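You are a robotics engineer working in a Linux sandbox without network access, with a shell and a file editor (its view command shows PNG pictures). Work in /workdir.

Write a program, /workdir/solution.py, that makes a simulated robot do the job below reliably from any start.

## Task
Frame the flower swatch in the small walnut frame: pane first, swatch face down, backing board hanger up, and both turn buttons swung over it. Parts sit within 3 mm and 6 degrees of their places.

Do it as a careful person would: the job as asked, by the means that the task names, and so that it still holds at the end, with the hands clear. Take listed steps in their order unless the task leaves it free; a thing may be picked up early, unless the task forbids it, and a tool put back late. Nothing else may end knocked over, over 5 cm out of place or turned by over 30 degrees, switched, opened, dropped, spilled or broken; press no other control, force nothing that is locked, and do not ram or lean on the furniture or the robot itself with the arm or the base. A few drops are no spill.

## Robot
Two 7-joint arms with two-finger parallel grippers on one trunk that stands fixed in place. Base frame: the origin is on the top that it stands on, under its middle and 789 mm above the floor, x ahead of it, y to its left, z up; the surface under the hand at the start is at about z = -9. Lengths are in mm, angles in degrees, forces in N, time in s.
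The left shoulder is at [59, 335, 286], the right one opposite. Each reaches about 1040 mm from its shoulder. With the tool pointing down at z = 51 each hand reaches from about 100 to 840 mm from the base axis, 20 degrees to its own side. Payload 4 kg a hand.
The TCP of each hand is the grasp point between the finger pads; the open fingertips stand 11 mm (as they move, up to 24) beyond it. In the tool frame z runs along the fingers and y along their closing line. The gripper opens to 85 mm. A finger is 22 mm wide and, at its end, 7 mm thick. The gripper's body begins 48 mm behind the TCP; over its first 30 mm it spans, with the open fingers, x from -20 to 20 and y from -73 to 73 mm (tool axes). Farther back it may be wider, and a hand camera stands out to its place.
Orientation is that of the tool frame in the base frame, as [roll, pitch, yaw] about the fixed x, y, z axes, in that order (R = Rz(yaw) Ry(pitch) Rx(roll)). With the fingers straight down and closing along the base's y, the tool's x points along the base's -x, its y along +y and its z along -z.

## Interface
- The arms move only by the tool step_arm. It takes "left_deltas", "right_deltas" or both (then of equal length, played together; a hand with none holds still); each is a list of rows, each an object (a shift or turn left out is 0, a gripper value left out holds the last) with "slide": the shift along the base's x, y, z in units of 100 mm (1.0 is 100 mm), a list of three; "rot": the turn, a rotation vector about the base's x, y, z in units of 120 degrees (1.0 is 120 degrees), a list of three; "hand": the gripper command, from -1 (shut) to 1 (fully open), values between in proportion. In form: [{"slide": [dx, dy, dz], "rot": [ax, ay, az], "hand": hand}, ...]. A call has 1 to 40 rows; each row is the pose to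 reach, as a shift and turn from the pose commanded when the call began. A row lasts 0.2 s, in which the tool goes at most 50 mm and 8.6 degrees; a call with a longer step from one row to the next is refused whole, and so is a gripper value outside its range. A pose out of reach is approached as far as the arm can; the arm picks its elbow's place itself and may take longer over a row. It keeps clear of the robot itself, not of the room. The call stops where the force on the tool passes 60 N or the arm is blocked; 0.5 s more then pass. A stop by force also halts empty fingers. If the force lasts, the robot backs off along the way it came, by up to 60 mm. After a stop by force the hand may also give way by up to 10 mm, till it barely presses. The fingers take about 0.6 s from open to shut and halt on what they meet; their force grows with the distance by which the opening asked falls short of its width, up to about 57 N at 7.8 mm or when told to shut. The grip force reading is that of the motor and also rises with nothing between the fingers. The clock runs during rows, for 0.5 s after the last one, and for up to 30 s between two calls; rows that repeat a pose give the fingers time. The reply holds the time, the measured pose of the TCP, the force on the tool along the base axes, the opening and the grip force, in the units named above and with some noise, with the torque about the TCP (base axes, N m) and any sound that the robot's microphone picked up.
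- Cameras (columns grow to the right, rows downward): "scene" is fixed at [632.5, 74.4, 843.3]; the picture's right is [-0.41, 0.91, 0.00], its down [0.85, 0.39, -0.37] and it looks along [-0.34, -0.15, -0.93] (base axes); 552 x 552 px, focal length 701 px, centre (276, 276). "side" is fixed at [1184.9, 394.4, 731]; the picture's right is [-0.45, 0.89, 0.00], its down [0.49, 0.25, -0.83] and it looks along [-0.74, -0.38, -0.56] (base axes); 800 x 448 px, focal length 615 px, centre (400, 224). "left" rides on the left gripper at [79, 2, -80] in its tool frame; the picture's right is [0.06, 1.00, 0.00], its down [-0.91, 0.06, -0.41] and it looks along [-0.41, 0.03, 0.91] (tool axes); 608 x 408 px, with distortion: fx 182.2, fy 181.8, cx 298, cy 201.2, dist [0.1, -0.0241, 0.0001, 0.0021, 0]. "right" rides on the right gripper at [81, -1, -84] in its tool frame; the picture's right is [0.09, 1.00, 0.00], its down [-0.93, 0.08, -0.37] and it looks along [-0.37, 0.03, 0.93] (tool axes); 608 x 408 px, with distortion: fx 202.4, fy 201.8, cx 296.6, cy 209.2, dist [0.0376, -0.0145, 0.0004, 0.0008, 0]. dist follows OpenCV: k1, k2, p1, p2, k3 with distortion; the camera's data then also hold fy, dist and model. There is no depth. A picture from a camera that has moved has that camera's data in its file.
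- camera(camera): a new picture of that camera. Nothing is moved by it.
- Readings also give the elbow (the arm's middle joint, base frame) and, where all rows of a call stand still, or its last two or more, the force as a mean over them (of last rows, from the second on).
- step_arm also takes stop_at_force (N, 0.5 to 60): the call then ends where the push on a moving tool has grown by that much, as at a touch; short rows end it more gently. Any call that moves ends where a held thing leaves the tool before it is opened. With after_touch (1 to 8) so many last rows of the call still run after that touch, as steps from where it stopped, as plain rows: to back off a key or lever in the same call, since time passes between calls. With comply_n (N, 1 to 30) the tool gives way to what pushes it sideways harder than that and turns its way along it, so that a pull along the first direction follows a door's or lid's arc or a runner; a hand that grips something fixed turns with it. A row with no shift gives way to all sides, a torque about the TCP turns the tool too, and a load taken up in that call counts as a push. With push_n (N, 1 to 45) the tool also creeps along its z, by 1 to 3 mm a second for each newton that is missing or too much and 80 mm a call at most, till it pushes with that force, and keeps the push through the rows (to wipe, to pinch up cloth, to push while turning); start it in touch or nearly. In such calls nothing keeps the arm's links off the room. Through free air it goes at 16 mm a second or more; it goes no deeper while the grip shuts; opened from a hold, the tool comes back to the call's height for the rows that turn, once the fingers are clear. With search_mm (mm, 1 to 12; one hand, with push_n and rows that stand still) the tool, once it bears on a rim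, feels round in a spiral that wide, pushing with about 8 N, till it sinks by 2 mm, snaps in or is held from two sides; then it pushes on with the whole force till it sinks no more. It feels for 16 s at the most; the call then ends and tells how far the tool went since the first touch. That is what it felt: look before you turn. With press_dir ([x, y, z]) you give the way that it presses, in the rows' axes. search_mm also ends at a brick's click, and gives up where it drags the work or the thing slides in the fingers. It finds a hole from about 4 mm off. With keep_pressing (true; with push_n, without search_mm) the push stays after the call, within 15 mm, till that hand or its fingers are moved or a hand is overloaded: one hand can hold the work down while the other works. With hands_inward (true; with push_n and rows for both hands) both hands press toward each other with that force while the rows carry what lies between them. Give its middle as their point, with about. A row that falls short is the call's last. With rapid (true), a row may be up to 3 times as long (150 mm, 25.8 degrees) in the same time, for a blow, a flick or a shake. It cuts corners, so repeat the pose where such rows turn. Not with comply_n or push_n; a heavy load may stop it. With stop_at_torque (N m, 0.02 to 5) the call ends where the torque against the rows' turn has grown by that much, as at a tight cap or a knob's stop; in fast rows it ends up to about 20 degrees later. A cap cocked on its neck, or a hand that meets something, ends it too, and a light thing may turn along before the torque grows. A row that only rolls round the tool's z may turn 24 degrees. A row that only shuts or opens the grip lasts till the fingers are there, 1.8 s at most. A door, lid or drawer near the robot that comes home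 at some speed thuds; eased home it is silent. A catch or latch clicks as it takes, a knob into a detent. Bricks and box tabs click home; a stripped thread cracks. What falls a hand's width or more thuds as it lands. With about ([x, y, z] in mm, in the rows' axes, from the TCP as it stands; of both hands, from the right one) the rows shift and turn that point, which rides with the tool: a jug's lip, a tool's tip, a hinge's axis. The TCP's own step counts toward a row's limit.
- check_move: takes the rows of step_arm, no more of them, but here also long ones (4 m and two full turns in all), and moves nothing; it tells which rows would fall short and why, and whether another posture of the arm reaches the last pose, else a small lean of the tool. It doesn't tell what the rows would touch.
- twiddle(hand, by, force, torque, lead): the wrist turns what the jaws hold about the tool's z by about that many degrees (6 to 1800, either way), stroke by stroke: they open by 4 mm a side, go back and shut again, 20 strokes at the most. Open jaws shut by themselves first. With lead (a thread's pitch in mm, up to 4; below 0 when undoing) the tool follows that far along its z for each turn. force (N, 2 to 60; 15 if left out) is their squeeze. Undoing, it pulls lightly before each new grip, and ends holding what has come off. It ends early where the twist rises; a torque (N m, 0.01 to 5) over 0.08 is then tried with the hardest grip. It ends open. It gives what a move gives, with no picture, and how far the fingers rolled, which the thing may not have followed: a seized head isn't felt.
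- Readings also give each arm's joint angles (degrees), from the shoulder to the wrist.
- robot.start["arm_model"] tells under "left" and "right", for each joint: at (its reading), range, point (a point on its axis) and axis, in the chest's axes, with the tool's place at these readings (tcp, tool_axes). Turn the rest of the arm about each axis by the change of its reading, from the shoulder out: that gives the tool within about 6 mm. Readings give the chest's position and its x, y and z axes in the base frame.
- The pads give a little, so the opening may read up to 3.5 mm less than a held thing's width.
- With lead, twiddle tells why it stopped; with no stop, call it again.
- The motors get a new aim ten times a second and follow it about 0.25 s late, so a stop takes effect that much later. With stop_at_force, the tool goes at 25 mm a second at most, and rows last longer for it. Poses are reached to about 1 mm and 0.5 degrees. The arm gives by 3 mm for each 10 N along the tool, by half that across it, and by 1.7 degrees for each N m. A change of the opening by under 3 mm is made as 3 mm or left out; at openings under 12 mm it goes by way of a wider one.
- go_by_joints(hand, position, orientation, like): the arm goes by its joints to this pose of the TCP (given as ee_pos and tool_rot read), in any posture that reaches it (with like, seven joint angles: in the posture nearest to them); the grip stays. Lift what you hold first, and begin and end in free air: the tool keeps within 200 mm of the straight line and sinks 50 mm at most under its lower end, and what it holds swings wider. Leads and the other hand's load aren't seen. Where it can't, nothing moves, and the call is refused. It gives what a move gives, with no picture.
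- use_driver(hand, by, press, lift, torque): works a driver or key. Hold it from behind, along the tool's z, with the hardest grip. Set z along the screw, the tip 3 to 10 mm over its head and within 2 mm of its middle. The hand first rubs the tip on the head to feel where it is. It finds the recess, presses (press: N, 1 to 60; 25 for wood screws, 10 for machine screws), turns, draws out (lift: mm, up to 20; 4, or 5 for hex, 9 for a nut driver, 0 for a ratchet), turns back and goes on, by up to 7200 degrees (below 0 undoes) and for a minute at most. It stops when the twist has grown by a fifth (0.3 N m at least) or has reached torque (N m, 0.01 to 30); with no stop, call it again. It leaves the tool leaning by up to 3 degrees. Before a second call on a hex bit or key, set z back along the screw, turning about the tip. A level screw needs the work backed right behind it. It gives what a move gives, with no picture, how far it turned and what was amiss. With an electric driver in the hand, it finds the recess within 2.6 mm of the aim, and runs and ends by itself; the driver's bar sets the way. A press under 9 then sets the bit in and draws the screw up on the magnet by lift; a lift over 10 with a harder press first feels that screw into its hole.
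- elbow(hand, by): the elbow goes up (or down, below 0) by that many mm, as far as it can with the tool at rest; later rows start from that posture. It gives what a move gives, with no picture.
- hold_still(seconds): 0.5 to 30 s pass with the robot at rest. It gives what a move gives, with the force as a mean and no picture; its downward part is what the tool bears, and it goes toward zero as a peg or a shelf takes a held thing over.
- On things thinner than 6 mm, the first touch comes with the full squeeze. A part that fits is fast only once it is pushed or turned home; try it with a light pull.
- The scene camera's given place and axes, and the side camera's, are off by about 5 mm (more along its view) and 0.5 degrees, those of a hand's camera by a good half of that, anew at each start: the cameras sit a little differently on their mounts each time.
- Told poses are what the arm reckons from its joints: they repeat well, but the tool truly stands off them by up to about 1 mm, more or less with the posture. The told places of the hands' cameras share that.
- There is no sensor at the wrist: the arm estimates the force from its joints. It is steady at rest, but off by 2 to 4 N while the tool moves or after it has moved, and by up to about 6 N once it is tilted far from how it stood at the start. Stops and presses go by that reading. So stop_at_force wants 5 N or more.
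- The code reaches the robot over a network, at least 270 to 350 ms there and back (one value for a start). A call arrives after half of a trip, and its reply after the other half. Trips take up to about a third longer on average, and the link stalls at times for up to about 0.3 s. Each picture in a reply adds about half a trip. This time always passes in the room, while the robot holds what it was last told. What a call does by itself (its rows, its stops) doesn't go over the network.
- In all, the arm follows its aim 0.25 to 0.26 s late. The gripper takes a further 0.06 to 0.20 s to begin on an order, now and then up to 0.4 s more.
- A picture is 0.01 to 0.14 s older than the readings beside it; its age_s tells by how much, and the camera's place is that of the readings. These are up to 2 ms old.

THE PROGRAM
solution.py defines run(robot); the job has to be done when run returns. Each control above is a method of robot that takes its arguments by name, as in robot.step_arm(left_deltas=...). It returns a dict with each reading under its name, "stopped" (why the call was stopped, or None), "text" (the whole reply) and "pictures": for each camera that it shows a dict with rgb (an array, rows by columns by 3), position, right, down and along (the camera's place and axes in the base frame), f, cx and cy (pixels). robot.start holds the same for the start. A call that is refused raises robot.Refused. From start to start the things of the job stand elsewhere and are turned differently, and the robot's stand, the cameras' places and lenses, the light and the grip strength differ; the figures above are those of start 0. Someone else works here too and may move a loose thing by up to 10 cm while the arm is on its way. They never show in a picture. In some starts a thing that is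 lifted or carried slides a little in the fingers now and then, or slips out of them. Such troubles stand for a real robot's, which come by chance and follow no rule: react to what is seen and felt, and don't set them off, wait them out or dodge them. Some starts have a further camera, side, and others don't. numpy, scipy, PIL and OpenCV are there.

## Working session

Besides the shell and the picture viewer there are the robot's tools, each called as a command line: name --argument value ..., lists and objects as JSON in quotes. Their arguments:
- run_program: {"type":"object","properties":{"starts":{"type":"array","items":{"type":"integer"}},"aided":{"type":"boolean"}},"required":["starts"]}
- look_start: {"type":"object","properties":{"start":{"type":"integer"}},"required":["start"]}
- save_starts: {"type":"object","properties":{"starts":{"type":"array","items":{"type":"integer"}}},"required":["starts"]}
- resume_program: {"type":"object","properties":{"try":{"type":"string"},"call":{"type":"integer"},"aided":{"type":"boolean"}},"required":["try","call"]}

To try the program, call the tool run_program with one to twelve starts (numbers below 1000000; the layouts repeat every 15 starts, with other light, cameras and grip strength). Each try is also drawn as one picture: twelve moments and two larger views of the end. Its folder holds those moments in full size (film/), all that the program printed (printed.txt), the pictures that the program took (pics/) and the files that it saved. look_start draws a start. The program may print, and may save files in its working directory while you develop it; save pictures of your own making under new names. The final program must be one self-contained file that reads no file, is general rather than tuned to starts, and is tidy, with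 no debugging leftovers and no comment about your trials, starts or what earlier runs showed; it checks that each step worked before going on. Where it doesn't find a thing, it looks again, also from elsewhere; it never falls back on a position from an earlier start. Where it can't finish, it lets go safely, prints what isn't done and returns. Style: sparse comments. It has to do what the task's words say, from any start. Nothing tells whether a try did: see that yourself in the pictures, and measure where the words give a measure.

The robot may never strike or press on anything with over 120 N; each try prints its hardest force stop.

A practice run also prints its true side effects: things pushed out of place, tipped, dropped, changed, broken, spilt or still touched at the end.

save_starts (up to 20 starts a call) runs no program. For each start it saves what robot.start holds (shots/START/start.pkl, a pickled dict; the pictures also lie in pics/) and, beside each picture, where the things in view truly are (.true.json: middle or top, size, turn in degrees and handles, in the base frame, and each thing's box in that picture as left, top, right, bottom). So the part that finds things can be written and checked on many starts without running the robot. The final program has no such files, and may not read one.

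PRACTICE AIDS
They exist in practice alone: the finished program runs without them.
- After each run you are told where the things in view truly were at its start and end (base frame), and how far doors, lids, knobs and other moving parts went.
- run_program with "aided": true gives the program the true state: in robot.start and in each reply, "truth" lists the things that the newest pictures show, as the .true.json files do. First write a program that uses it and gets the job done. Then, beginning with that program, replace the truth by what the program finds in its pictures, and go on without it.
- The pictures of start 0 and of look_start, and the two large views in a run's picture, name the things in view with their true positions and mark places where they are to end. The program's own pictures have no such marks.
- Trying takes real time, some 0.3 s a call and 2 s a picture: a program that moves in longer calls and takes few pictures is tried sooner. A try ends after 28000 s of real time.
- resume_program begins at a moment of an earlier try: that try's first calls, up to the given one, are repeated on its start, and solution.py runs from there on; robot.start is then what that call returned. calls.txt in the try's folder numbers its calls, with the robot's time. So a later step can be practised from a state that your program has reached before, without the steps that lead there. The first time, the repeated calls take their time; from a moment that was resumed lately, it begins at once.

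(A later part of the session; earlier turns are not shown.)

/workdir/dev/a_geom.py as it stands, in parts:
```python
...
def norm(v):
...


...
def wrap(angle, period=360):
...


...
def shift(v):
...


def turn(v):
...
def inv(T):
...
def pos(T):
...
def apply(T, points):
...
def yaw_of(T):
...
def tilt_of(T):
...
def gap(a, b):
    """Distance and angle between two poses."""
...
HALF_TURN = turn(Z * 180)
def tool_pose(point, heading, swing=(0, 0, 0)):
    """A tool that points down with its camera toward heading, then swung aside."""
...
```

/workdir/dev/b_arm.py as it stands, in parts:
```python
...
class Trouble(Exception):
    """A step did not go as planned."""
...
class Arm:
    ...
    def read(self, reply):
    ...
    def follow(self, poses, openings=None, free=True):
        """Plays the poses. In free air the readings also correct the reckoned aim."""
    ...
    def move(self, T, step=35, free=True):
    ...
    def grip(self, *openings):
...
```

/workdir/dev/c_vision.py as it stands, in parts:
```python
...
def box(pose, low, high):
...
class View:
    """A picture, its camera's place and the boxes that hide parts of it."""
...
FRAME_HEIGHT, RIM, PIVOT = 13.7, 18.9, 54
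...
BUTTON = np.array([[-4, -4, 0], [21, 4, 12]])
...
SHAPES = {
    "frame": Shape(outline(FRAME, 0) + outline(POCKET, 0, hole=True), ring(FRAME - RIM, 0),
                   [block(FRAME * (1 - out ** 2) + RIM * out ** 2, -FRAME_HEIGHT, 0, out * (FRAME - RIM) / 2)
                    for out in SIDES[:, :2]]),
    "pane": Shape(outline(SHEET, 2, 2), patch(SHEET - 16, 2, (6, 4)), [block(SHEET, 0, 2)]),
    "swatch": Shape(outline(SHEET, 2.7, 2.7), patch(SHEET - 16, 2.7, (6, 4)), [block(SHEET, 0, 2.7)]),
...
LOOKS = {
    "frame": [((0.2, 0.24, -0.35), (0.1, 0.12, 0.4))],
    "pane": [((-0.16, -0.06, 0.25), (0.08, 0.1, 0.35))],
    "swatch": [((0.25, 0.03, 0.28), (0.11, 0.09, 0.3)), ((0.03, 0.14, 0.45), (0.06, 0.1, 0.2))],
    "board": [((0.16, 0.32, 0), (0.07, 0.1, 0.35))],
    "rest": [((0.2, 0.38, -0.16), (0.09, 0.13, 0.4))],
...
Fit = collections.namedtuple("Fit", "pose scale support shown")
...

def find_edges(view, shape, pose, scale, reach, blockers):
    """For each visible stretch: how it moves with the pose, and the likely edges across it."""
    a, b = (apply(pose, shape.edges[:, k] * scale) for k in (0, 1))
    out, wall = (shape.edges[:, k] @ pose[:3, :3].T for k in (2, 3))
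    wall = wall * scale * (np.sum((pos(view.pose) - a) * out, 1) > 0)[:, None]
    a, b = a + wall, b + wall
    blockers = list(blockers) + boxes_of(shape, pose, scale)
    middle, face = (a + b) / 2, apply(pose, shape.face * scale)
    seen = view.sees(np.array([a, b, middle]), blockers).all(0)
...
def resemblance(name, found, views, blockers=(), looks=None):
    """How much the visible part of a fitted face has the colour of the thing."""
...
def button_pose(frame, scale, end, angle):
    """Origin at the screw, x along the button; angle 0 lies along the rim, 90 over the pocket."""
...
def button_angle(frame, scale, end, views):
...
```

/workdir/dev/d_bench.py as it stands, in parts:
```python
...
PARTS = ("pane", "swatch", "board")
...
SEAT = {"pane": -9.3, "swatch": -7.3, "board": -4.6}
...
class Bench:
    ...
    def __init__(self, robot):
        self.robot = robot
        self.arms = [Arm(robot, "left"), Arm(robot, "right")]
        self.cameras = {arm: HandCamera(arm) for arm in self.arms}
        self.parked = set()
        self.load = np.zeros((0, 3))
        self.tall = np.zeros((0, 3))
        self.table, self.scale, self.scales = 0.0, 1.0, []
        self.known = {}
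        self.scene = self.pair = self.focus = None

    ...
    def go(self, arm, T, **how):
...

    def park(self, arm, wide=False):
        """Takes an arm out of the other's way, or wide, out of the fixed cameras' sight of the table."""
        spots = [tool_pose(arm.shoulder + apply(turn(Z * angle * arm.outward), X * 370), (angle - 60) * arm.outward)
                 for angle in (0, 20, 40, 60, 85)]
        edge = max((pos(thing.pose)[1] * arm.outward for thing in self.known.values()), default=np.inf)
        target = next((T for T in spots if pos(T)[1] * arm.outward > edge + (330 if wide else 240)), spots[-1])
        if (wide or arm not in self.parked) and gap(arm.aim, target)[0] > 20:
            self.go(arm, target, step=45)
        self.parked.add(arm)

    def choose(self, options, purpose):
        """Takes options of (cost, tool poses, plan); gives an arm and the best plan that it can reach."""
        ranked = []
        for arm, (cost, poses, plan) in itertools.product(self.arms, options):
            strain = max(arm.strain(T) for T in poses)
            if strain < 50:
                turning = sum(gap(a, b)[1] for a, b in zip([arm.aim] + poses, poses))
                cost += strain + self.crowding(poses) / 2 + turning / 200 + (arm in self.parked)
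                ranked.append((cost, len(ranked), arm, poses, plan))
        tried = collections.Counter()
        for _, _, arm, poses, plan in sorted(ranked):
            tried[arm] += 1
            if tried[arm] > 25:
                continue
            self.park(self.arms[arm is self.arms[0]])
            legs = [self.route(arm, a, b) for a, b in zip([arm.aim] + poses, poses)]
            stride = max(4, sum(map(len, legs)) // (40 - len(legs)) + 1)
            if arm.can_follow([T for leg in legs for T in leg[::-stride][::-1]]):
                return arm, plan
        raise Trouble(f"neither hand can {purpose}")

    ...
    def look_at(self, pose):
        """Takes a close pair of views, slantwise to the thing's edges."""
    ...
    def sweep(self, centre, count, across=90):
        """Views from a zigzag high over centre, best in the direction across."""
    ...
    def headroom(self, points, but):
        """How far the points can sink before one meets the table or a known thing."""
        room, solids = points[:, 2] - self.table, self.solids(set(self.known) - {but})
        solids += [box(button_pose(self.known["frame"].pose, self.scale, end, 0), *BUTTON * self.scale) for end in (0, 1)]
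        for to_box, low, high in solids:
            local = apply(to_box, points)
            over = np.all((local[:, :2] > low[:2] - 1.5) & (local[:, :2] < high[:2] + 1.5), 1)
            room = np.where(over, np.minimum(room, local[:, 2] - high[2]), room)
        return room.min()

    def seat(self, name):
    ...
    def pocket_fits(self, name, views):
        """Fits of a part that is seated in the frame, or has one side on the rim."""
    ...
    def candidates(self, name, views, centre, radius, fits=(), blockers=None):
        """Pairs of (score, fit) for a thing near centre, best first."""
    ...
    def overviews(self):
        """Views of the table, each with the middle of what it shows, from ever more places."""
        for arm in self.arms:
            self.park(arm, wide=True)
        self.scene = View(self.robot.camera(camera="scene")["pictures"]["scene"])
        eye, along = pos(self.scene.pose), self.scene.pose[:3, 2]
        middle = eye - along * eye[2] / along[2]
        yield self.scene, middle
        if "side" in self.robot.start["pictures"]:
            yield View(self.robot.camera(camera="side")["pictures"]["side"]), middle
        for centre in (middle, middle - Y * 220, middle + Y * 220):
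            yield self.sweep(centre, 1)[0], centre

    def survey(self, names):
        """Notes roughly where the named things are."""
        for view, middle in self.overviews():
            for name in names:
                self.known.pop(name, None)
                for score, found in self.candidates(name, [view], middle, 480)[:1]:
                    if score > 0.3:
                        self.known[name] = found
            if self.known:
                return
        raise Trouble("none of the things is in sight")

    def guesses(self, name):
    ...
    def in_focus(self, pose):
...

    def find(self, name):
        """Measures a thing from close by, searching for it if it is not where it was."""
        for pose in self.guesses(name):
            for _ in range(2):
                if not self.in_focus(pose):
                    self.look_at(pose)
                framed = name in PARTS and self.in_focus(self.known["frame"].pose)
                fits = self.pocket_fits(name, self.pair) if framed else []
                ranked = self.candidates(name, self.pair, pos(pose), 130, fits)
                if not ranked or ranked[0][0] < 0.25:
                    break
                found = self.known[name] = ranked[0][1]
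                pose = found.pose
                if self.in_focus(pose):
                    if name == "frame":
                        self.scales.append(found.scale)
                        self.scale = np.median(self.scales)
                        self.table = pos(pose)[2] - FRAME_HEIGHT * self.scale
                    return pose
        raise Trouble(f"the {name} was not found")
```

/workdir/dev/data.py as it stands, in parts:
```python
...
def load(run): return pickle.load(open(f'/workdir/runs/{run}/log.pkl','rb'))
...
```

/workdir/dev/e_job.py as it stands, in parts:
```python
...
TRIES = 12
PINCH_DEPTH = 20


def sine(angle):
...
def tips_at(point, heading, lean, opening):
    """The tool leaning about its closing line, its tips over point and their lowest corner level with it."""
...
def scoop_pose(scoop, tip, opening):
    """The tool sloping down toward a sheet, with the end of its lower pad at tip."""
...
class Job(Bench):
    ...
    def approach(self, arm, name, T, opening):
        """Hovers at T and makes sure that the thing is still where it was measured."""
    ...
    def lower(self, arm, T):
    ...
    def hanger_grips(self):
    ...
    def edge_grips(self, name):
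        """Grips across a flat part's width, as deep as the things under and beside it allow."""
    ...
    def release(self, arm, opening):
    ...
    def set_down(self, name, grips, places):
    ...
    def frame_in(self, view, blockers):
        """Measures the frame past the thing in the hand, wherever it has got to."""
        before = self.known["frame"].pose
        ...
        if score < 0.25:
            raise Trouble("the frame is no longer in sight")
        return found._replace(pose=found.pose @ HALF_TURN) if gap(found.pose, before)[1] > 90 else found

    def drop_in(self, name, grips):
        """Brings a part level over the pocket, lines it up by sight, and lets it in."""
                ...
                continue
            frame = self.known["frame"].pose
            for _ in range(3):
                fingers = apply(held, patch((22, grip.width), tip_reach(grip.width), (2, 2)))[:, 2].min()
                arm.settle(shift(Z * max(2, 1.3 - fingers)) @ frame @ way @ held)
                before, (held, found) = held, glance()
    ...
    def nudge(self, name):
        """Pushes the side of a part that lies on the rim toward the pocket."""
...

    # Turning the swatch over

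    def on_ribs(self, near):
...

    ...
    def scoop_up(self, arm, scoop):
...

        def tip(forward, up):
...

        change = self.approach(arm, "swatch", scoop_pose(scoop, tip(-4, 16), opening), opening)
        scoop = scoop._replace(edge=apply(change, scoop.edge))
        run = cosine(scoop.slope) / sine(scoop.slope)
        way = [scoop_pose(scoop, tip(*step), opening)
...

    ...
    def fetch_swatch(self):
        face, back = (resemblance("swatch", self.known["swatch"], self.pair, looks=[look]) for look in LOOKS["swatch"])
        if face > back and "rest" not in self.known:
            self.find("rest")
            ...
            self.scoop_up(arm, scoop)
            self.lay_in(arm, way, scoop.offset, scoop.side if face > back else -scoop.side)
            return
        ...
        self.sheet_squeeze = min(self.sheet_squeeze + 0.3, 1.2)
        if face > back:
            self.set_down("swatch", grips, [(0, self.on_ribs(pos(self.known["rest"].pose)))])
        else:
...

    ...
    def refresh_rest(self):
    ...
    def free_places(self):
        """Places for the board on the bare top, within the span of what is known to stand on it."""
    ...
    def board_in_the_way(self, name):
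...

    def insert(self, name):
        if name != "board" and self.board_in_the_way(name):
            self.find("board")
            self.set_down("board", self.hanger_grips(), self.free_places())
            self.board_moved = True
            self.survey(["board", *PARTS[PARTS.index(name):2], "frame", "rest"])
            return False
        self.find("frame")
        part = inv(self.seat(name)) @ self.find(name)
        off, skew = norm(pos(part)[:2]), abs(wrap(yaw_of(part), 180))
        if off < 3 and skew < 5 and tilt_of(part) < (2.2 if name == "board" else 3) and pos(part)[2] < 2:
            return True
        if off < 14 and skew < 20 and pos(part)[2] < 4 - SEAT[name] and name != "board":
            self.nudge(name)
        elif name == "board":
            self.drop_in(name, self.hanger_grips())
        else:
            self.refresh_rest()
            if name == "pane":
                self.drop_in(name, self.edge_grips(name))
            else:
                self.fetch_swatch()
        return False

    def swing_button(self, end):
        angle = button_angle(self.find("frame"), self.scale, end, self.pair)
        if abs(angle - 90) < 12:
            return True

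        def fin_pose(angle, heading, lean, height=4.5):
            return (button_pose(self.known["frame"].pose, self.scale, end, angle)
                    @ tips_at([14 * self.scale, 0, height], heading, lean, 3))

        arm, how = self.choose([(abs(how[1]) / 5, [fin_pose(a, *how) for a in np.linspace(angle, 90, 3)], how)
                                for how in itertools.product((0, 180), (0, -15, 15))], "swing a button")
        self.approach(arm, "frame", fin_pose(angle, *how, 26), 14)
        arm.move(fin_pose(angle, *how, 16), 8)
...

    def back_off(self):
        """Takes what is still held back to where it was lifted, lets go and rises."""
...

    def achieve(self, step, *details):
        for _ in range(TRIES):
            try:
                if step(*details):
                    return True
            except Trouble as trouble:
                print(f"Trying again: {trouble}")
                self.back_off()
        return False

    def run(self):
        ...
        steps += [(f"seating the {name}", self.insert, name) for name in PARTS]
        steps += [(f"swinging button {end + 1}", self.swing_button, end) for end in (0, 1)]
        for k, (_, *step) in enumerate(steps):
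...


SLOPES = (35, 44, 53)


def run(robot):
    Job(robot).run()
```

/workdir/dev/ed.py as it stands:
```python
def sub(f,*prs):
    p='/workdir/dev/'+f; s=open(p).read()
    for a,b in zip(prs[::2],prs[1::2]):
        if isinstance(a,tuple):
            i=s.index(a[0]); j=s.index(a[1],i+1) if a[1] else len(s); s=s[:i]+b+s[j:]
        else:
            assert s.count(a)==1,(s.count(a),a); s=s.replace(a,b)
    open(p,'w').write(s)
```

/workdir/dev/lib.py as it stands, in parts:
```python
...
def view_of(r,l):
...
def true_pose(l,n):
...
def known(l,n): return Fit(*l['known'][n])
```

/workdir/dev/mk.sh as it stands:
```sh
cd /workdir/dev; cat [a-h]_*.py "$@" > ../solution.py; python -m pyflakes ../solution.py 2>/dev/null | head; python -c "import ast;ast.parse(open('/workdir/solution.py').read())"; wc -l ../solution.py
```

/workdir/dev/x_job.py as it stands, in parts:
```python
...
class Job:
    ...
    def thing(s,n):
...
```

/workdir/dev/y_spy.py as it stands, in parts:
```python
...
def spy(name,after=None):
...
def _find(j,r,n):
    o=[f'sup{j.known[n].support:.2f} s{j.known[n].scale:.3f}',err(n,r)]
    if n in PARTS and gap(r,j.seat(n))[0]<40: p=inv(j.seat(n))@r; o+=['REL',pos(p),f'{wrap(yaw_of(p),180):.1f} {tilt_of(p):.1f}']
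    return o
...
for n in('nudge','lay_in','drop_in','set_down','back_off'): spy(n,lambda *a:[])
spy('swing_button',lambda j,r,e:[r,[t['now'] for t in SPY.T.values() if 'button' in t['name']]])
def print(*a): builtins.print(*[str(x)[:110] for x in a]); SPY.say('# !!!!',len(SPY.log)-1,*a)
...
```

View /tmp/m.png

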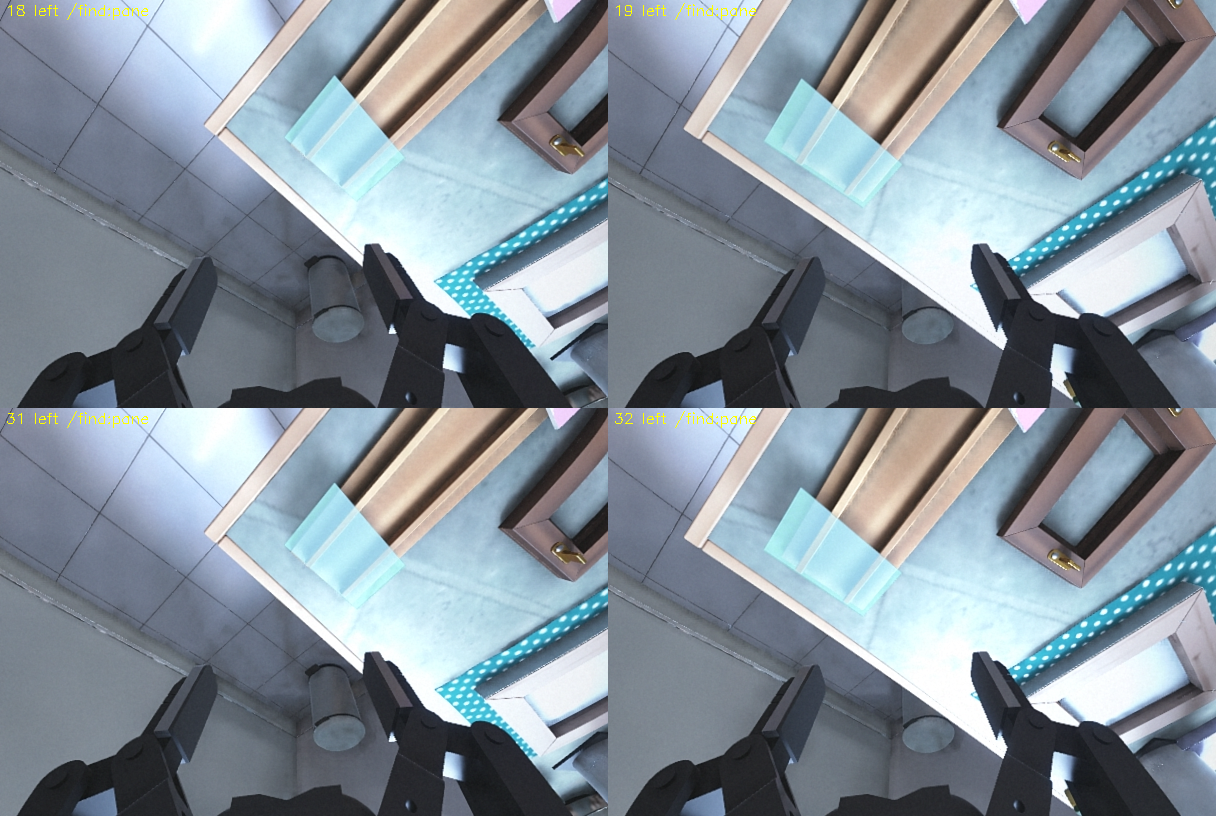

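```bash
cd /workdir/dev && cat >> lib.py <<'E'
def bench(l):
    b=Job.__new__(Job); b.known={k:Fit(*v) for k,v in l['known'].items()}; b.scale=l['scale']; b.scales=[b.scale]; b.table=l['table']; b.tall=l['tall']; b.buttons=[0,0]; return b
E
cat > q.py <<'E'
exec(open('/workdir/dev/lib.py').read())
r='010_start7'; L=load(r)
print([(i,l['cam']) for i,l in enumerate(L) if l['tag']=='/find:pane'])
for i in (18,31):
    l=L[i]; b=bench(l); V=[view_of(r,L[i]),view_of(r,L[i+1])]
    for s,f in b.candidates('pane',V,pos(true_pose(l,'pane')),130)[:3]: print(i,f'{s:.2f} {f.support:.2f} {resemblance("pane",f,V):.2f}',pos(f.pose)-pos(true_pose(l,'pane')))
    P=true_pose(l,'pane')
    for v in V:
        m,p,me=find_edges(v,SHAPES['pane'],P,b.scale,3,[]); print(me[:,0].round(1))
E
python q.py
```

```text
[(18, 'left'), (19, 'left'), (20, 'scene'), (21, 'side'), (22, 'right'), (23, 'right'), (24, 'right'), (25, 'left'), (26, 'left'), (27, 'left'), (28, 'left'), (31, 'left'), (32, 'left')]
18 0.21 0.68 0.89 [-0.01 -1.08  0.2 ]
18 0.10 0.56 0.92 [ 18.86 -11.24  -0.58]
18 0.07 0.53 0.85 [ 49.43 -14.03 -15.36]
[1.  0.9 0.8 0.7 1.  0.8 0.6 0.5 0.9 0.4 0.9 0.9 0.9 0.8 0.6 1.  1.  1.  1.  1.  1.  1. ]
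[0.7 0.7 0.5 0.3 0.3 0.6 0.5 0.3 0.3 0.4 0.3 0.3 0.3 0.3 0.3 1.  1.  1.  1.  1.  1.  0.9]
31 0.26 0.72 0.88 [ 0.18 -1.07  0.5 ]
31 0.09 0.55 0.92 [ 18.9  -11.16   0.02]
31 0.08 0.53 0.86 [ 49.56 -13.97 -15.78]
[0.9 0.9 0.9 0.6 1.  0.9 0.6 0.5 0.9 0.4 0.9 1.  0.9 0.8 0.7 1.  1.  1.  1.  1.  1.  1. ]
[0.7 0.7 0.5 0.3 0.3 0.6 0.5 0.3 0.3 0.4 0.3 0.3 0.3 0.3 0.3 1.  1.  1.  1.  1.  1.  1. ]
```

```bash
cd /workdir/dev && grep -c "change = self.approach" e_job.py; python - <<'E'
from ed import sub
sub('e_job.py',
'''        change = self.approach(arm, "swatch", scoop_pose(scoop, tip(-4, 16), opening), opening)
        scoop = scoop._replace(edge=apply(change, scoop.edge))
''','''        self.approach(arm, "swatch", scoop_pose(scoop, tip(-4, 16), opening), opening)
''',
'''SLOPES = (35, 44, 53)


''','',
'PINCH_DEPTH = 20\n','PINCH_DEPTH = 20\nSLOPES = (35, 44, 53)\n',
'''            frame = self.known["frame"].pose
            for _ in range(3):
''','''            frame = self.known["frame"].pose
            arm.move(shift(Z * 24) @ frame @ way @ held, 15)
            for _ in range(3):
''',
('    def insert(self, name):','    def back_off'),'''    def insert(self, name):
        if name != "board" and self.board_in_the_way(name):
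            self.find("board")
            self.set_down("board", self.hanger_grips(), self.free_places())
            self.board_moved = True
            self.survey(["board", *PARTS[PARTS.index(name):2], "frame", "rest"])
            return False
        self.find("frame")
        part = inv(self.seat(name)) @ self.find(name)
        off, skew = norm(pos(part)[:2]), abs(wrap(yaw_of(part), 180))
        if off < 3 and skew < 5 and tilt_of(part) < (2.2 if name == "board" else 3) and pos(part)[2] < 2:
            if name == "swatch" and self.flowers_up():
                raise Trouble("the swatch lies face up in the frame")
            return True
        if max(self.buttons) > 14:
            self.swing_button(int(np.argmax(self.buttons)), -4)
        elif off < 14 and skew < 20 and pos(part)[2] < 4 - SEAT[name] and name != "board":
            self.nudge(name)
        elif name == "board":
            self.drop_in(name, self.hanger_grips())
        else:
            self.refresh_rest()
            if name == "pane":
                self.drop_in(name, self.edge_grips(name))
            else:
                self.fetch_swatch()
        return False

    def shut_button(self, end):
        self.find("frame")
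        if abs(self.buttons[end] - 90) < 12:
            return True
        self.swing_button(end, 90)
        return False

''',
'''    # Turning the swatch over
''','''    def swing_button(self, end, goal):
        """Pinches a button's fin and leads it round its screw."""
        def fin_pose(angle, heading, lean, height=4.5):
            return (button_pose(self.known["frame"].pose, self.scale, end, angle)
                    @ tips_at([14 * self.scale, 0, height], heading, lean, 3))

        start = self.buttons[end]
        arm, how = self.choose([(abs(how[1]) / 5, [fin_pose(a, *how) for a in np.linspace(start, goal, 3)], how)
                                for how in itertools.product((0, 180), (0, -15, 15))], "swing a button")
        self.approach(arm, "frame", fin_pose(start, *how, 26), 14)
        arm.move(fin_pose(start, *how, 16), 8)
        self.lower(arm, fin_pose(start, *how))
        arm.grip(0, 0)
        if not 1.2 < arm.opening < 5.5:
            raise Trouble("the fingers did not close on the button")
        # Bearing down a little keeps the frame from turning along.
        arm.move(fin_pose(start, *how, 3), free=False)
        arm.follow([fin_pose(a, *how, 3) for a in np.linspace(start, goal, int(abs(goal - start) / 6) + 2)], free=False)
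        self.release(arm, 14)

    # Turning the swatch over

    def flowers_up(self):
        face, back = (resemblance("swatch", self.known["swatch"], self.pair, looks=[look]) for look in LOOKS["swatch"])
        return face > back
''',
'''        face, back = (resemblance("swatch", self.known["swatch"], self.pair, looks=[look]) for look in LOOKS["swatch"])
        if face > back and''','''        flowers_up = self.flowers_up()
        if flowers_up and''',
'scoop.side if face > back else','scoop.side if flowers_up else',
'''        if face > back:
''','''        if flowers_up:
''',
'''        for _ in range(TRIES):
            try:
                if step(*details):
                    return True
            except Trouble as trouble:
                print(f"Trying again: {trouble}")
''','''        self.setbacks = 0
        for _ in range(TRIES):
            try:
                if step(*details):
                    return True
            except Trouble as trouble:
                print(f"Trying again: {trouble}")
                self.setbacks += 1
''',
'self.swing_button, end) for','self.shut_button, end) for')
sub('d_bench.py',
'''        self.parked = set()
''','''        self.parked = set()
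        self.berths = {arm: [tool_pose(arm.shoulder + apply(turn(Z * angle * arm.outward), X * 370),
                                       (angle - 60) * arm.outward) for angle in (0, 20, 40, 60, 85)] for arm in self.arms}
        eye, along = (np.array(robot.start["pictures"]["scene"][key]) for key in ("position", "along"))
        self.middle = eye - along * eye[2] / along[2]
''',
'''        self.known = {}
''','''        self.known, self.buttons = {}, [0, 0]
        self.setbacks, self.dice = 0, np.random.default_rng(0)
''',
('    def park(','    def choose'),'''    def park(self, arm, wide=False):
        """Takes an arm just out of the other's way, or wide, out of the fixed cameras' sight of the work."""
        berths = self.berths[arm]
        edge = max((pos(thing.pose)[1] * arm.outward for thing in self.known.values()),
                   default=self.middle[1] * arm.outward + 100)
        k = sum(pos(T)[1] * arm.outward < edge + (330 if wide else 240) for T in berths[:-1])
        if (wide or arm not in self.parked) and gap(arm.aim, berths[k])[0] > 20:
            try:
                self.go(arm, berths[k], step=45)
            except Trouble:
                del berths[max(k, 1):]
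                raise
        self.parked.add(arm)

''',
'''+ turning / 200 + (arm in self.parked)
''','''+ turning / 200 + (arm in self.parked)
                cost += self.dice.random() * min(self.setbacks, 4)
''',
'''gives an arm and the best plan that it can reach."""''','''gives an arm and a good plan that it can reach.

        After setbacks the choice varies, so that the same failure is not repeated.
        """''',
'''        solids += [box(button_pose(self.known["frame"].pose, self.scale, end, 0), *BUTTON * self.scale) for end in (0, 1)]
''','''        solids += [box(button_pose(self.known["frame"].pose, self.scale, end, angle), *BUTTON * self.scale)
                   for end, angle in enumerate(self.buttons)]
''',
('        eye, along = pos(self.scene.pose)','    def survey'),'''        yield self.scene, self.middle
        if "side" in self.robot.start["pictures"]:
            yield View(self.robot.camera(camera="side")["pictures"]["side"]), self.middle
        for centre in (self.middle, self.middle - Y * 220, self.middle + Y * 220):
            yield self.sweep(centre, 1)[0], centre

''',
('    def find(self',None),'''    def note_frame(self, found):
        self.scales.append(found.scale)
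        self.scale = np.median(self.scales)
        self.table = pos(found.pose)[2] - FRAME_HEIGHT * self.scale
        self.buttons = [button_angle(found.pose, self.scale, end, self.pair) for end in (0, 1)]

    def find(self, name):
        """Measures a thing from close by, searching for it if it is not where it was."""
        for pose in self.guesses(name):
            for _ in range(2):
                if not self.in_focus(pose):
                    self.look_at(pose)
                framed = name in PARTS and self.in_focus(self.known["frame"].pose)
                fits = self.pocket_fits(name, self.pair) if framed else []
                ranked = self.candidates(name, self.pair, pos(pose), 130, fits)
                if not ranked:
                    break
                score, found = ranked[0][0], turned_like(ranked[0][1], pose)
                as_expected = not framed and np.all(np.less(gap(found.pose, pose), (15, 12)))
                if score < (0.08 if as_expected else 0.25):
                    break
                self.known[name], pose = found, found.pose
                if self.in_focus(pose):
                    if name == "frame":
                        self.note_frame(found)
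                    return pose
        raise Trouble(f"the {name} was not found")
''')
sub('c_vision.py','''def find_edges(''','''def turned_like(found, pose):
    """Every shape looks the same after half a turn; this picks the way round that is nearer to pose."""
    return found._replace(pose=found.pose @ HALF_TURN) if gap(found.pose, pose)[1] > 90 else found


def find_edges(''')
sub('e_job.py','return found._replace(pose=found.pose @ HALF_TURN) if gap(found.pose, before)[1] > 90 else found','return turned_like(found, before)')
sub('y_spy.py',"spy('swing_button',lambda j,r,e:[r,","spy('swing_button',lambda j,r,*e:[e,np.round(j.buttons),",
"    if n in PARTS and gap","    if n=='frame': o+=[np.round(j.buttons),[t['now'] for t in SPY.T.values() if 'button' in t['name']]]\n    if n in PARTS and gap")
E
sh mk.sh y_spy.py
```

```text
1
1386 ../solution.py
```

```bash
cd /workdir/dev && python - <<'E'
from ed import sub
sub('e_job.py',('    def shut_button(','    def back_off'),'''    def shut_buttons(self):
        self.find("frame")
        short = np.abs(np.subtract(self.buttons, 90))
        if short.max() < 12:
            return True
        self.swing_button(int(short.argmax()), 90)
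        return False

''','''        steps += [(f"swinging button {end + 1}", self.shut_button, end) for end in (0, 1)]
''','''        steps += [("swinging both buttons over the board", self.shut_buttons)]
''')
E
sh mk.sh y_spy.py
```

```text
1387 ../solution.py
```

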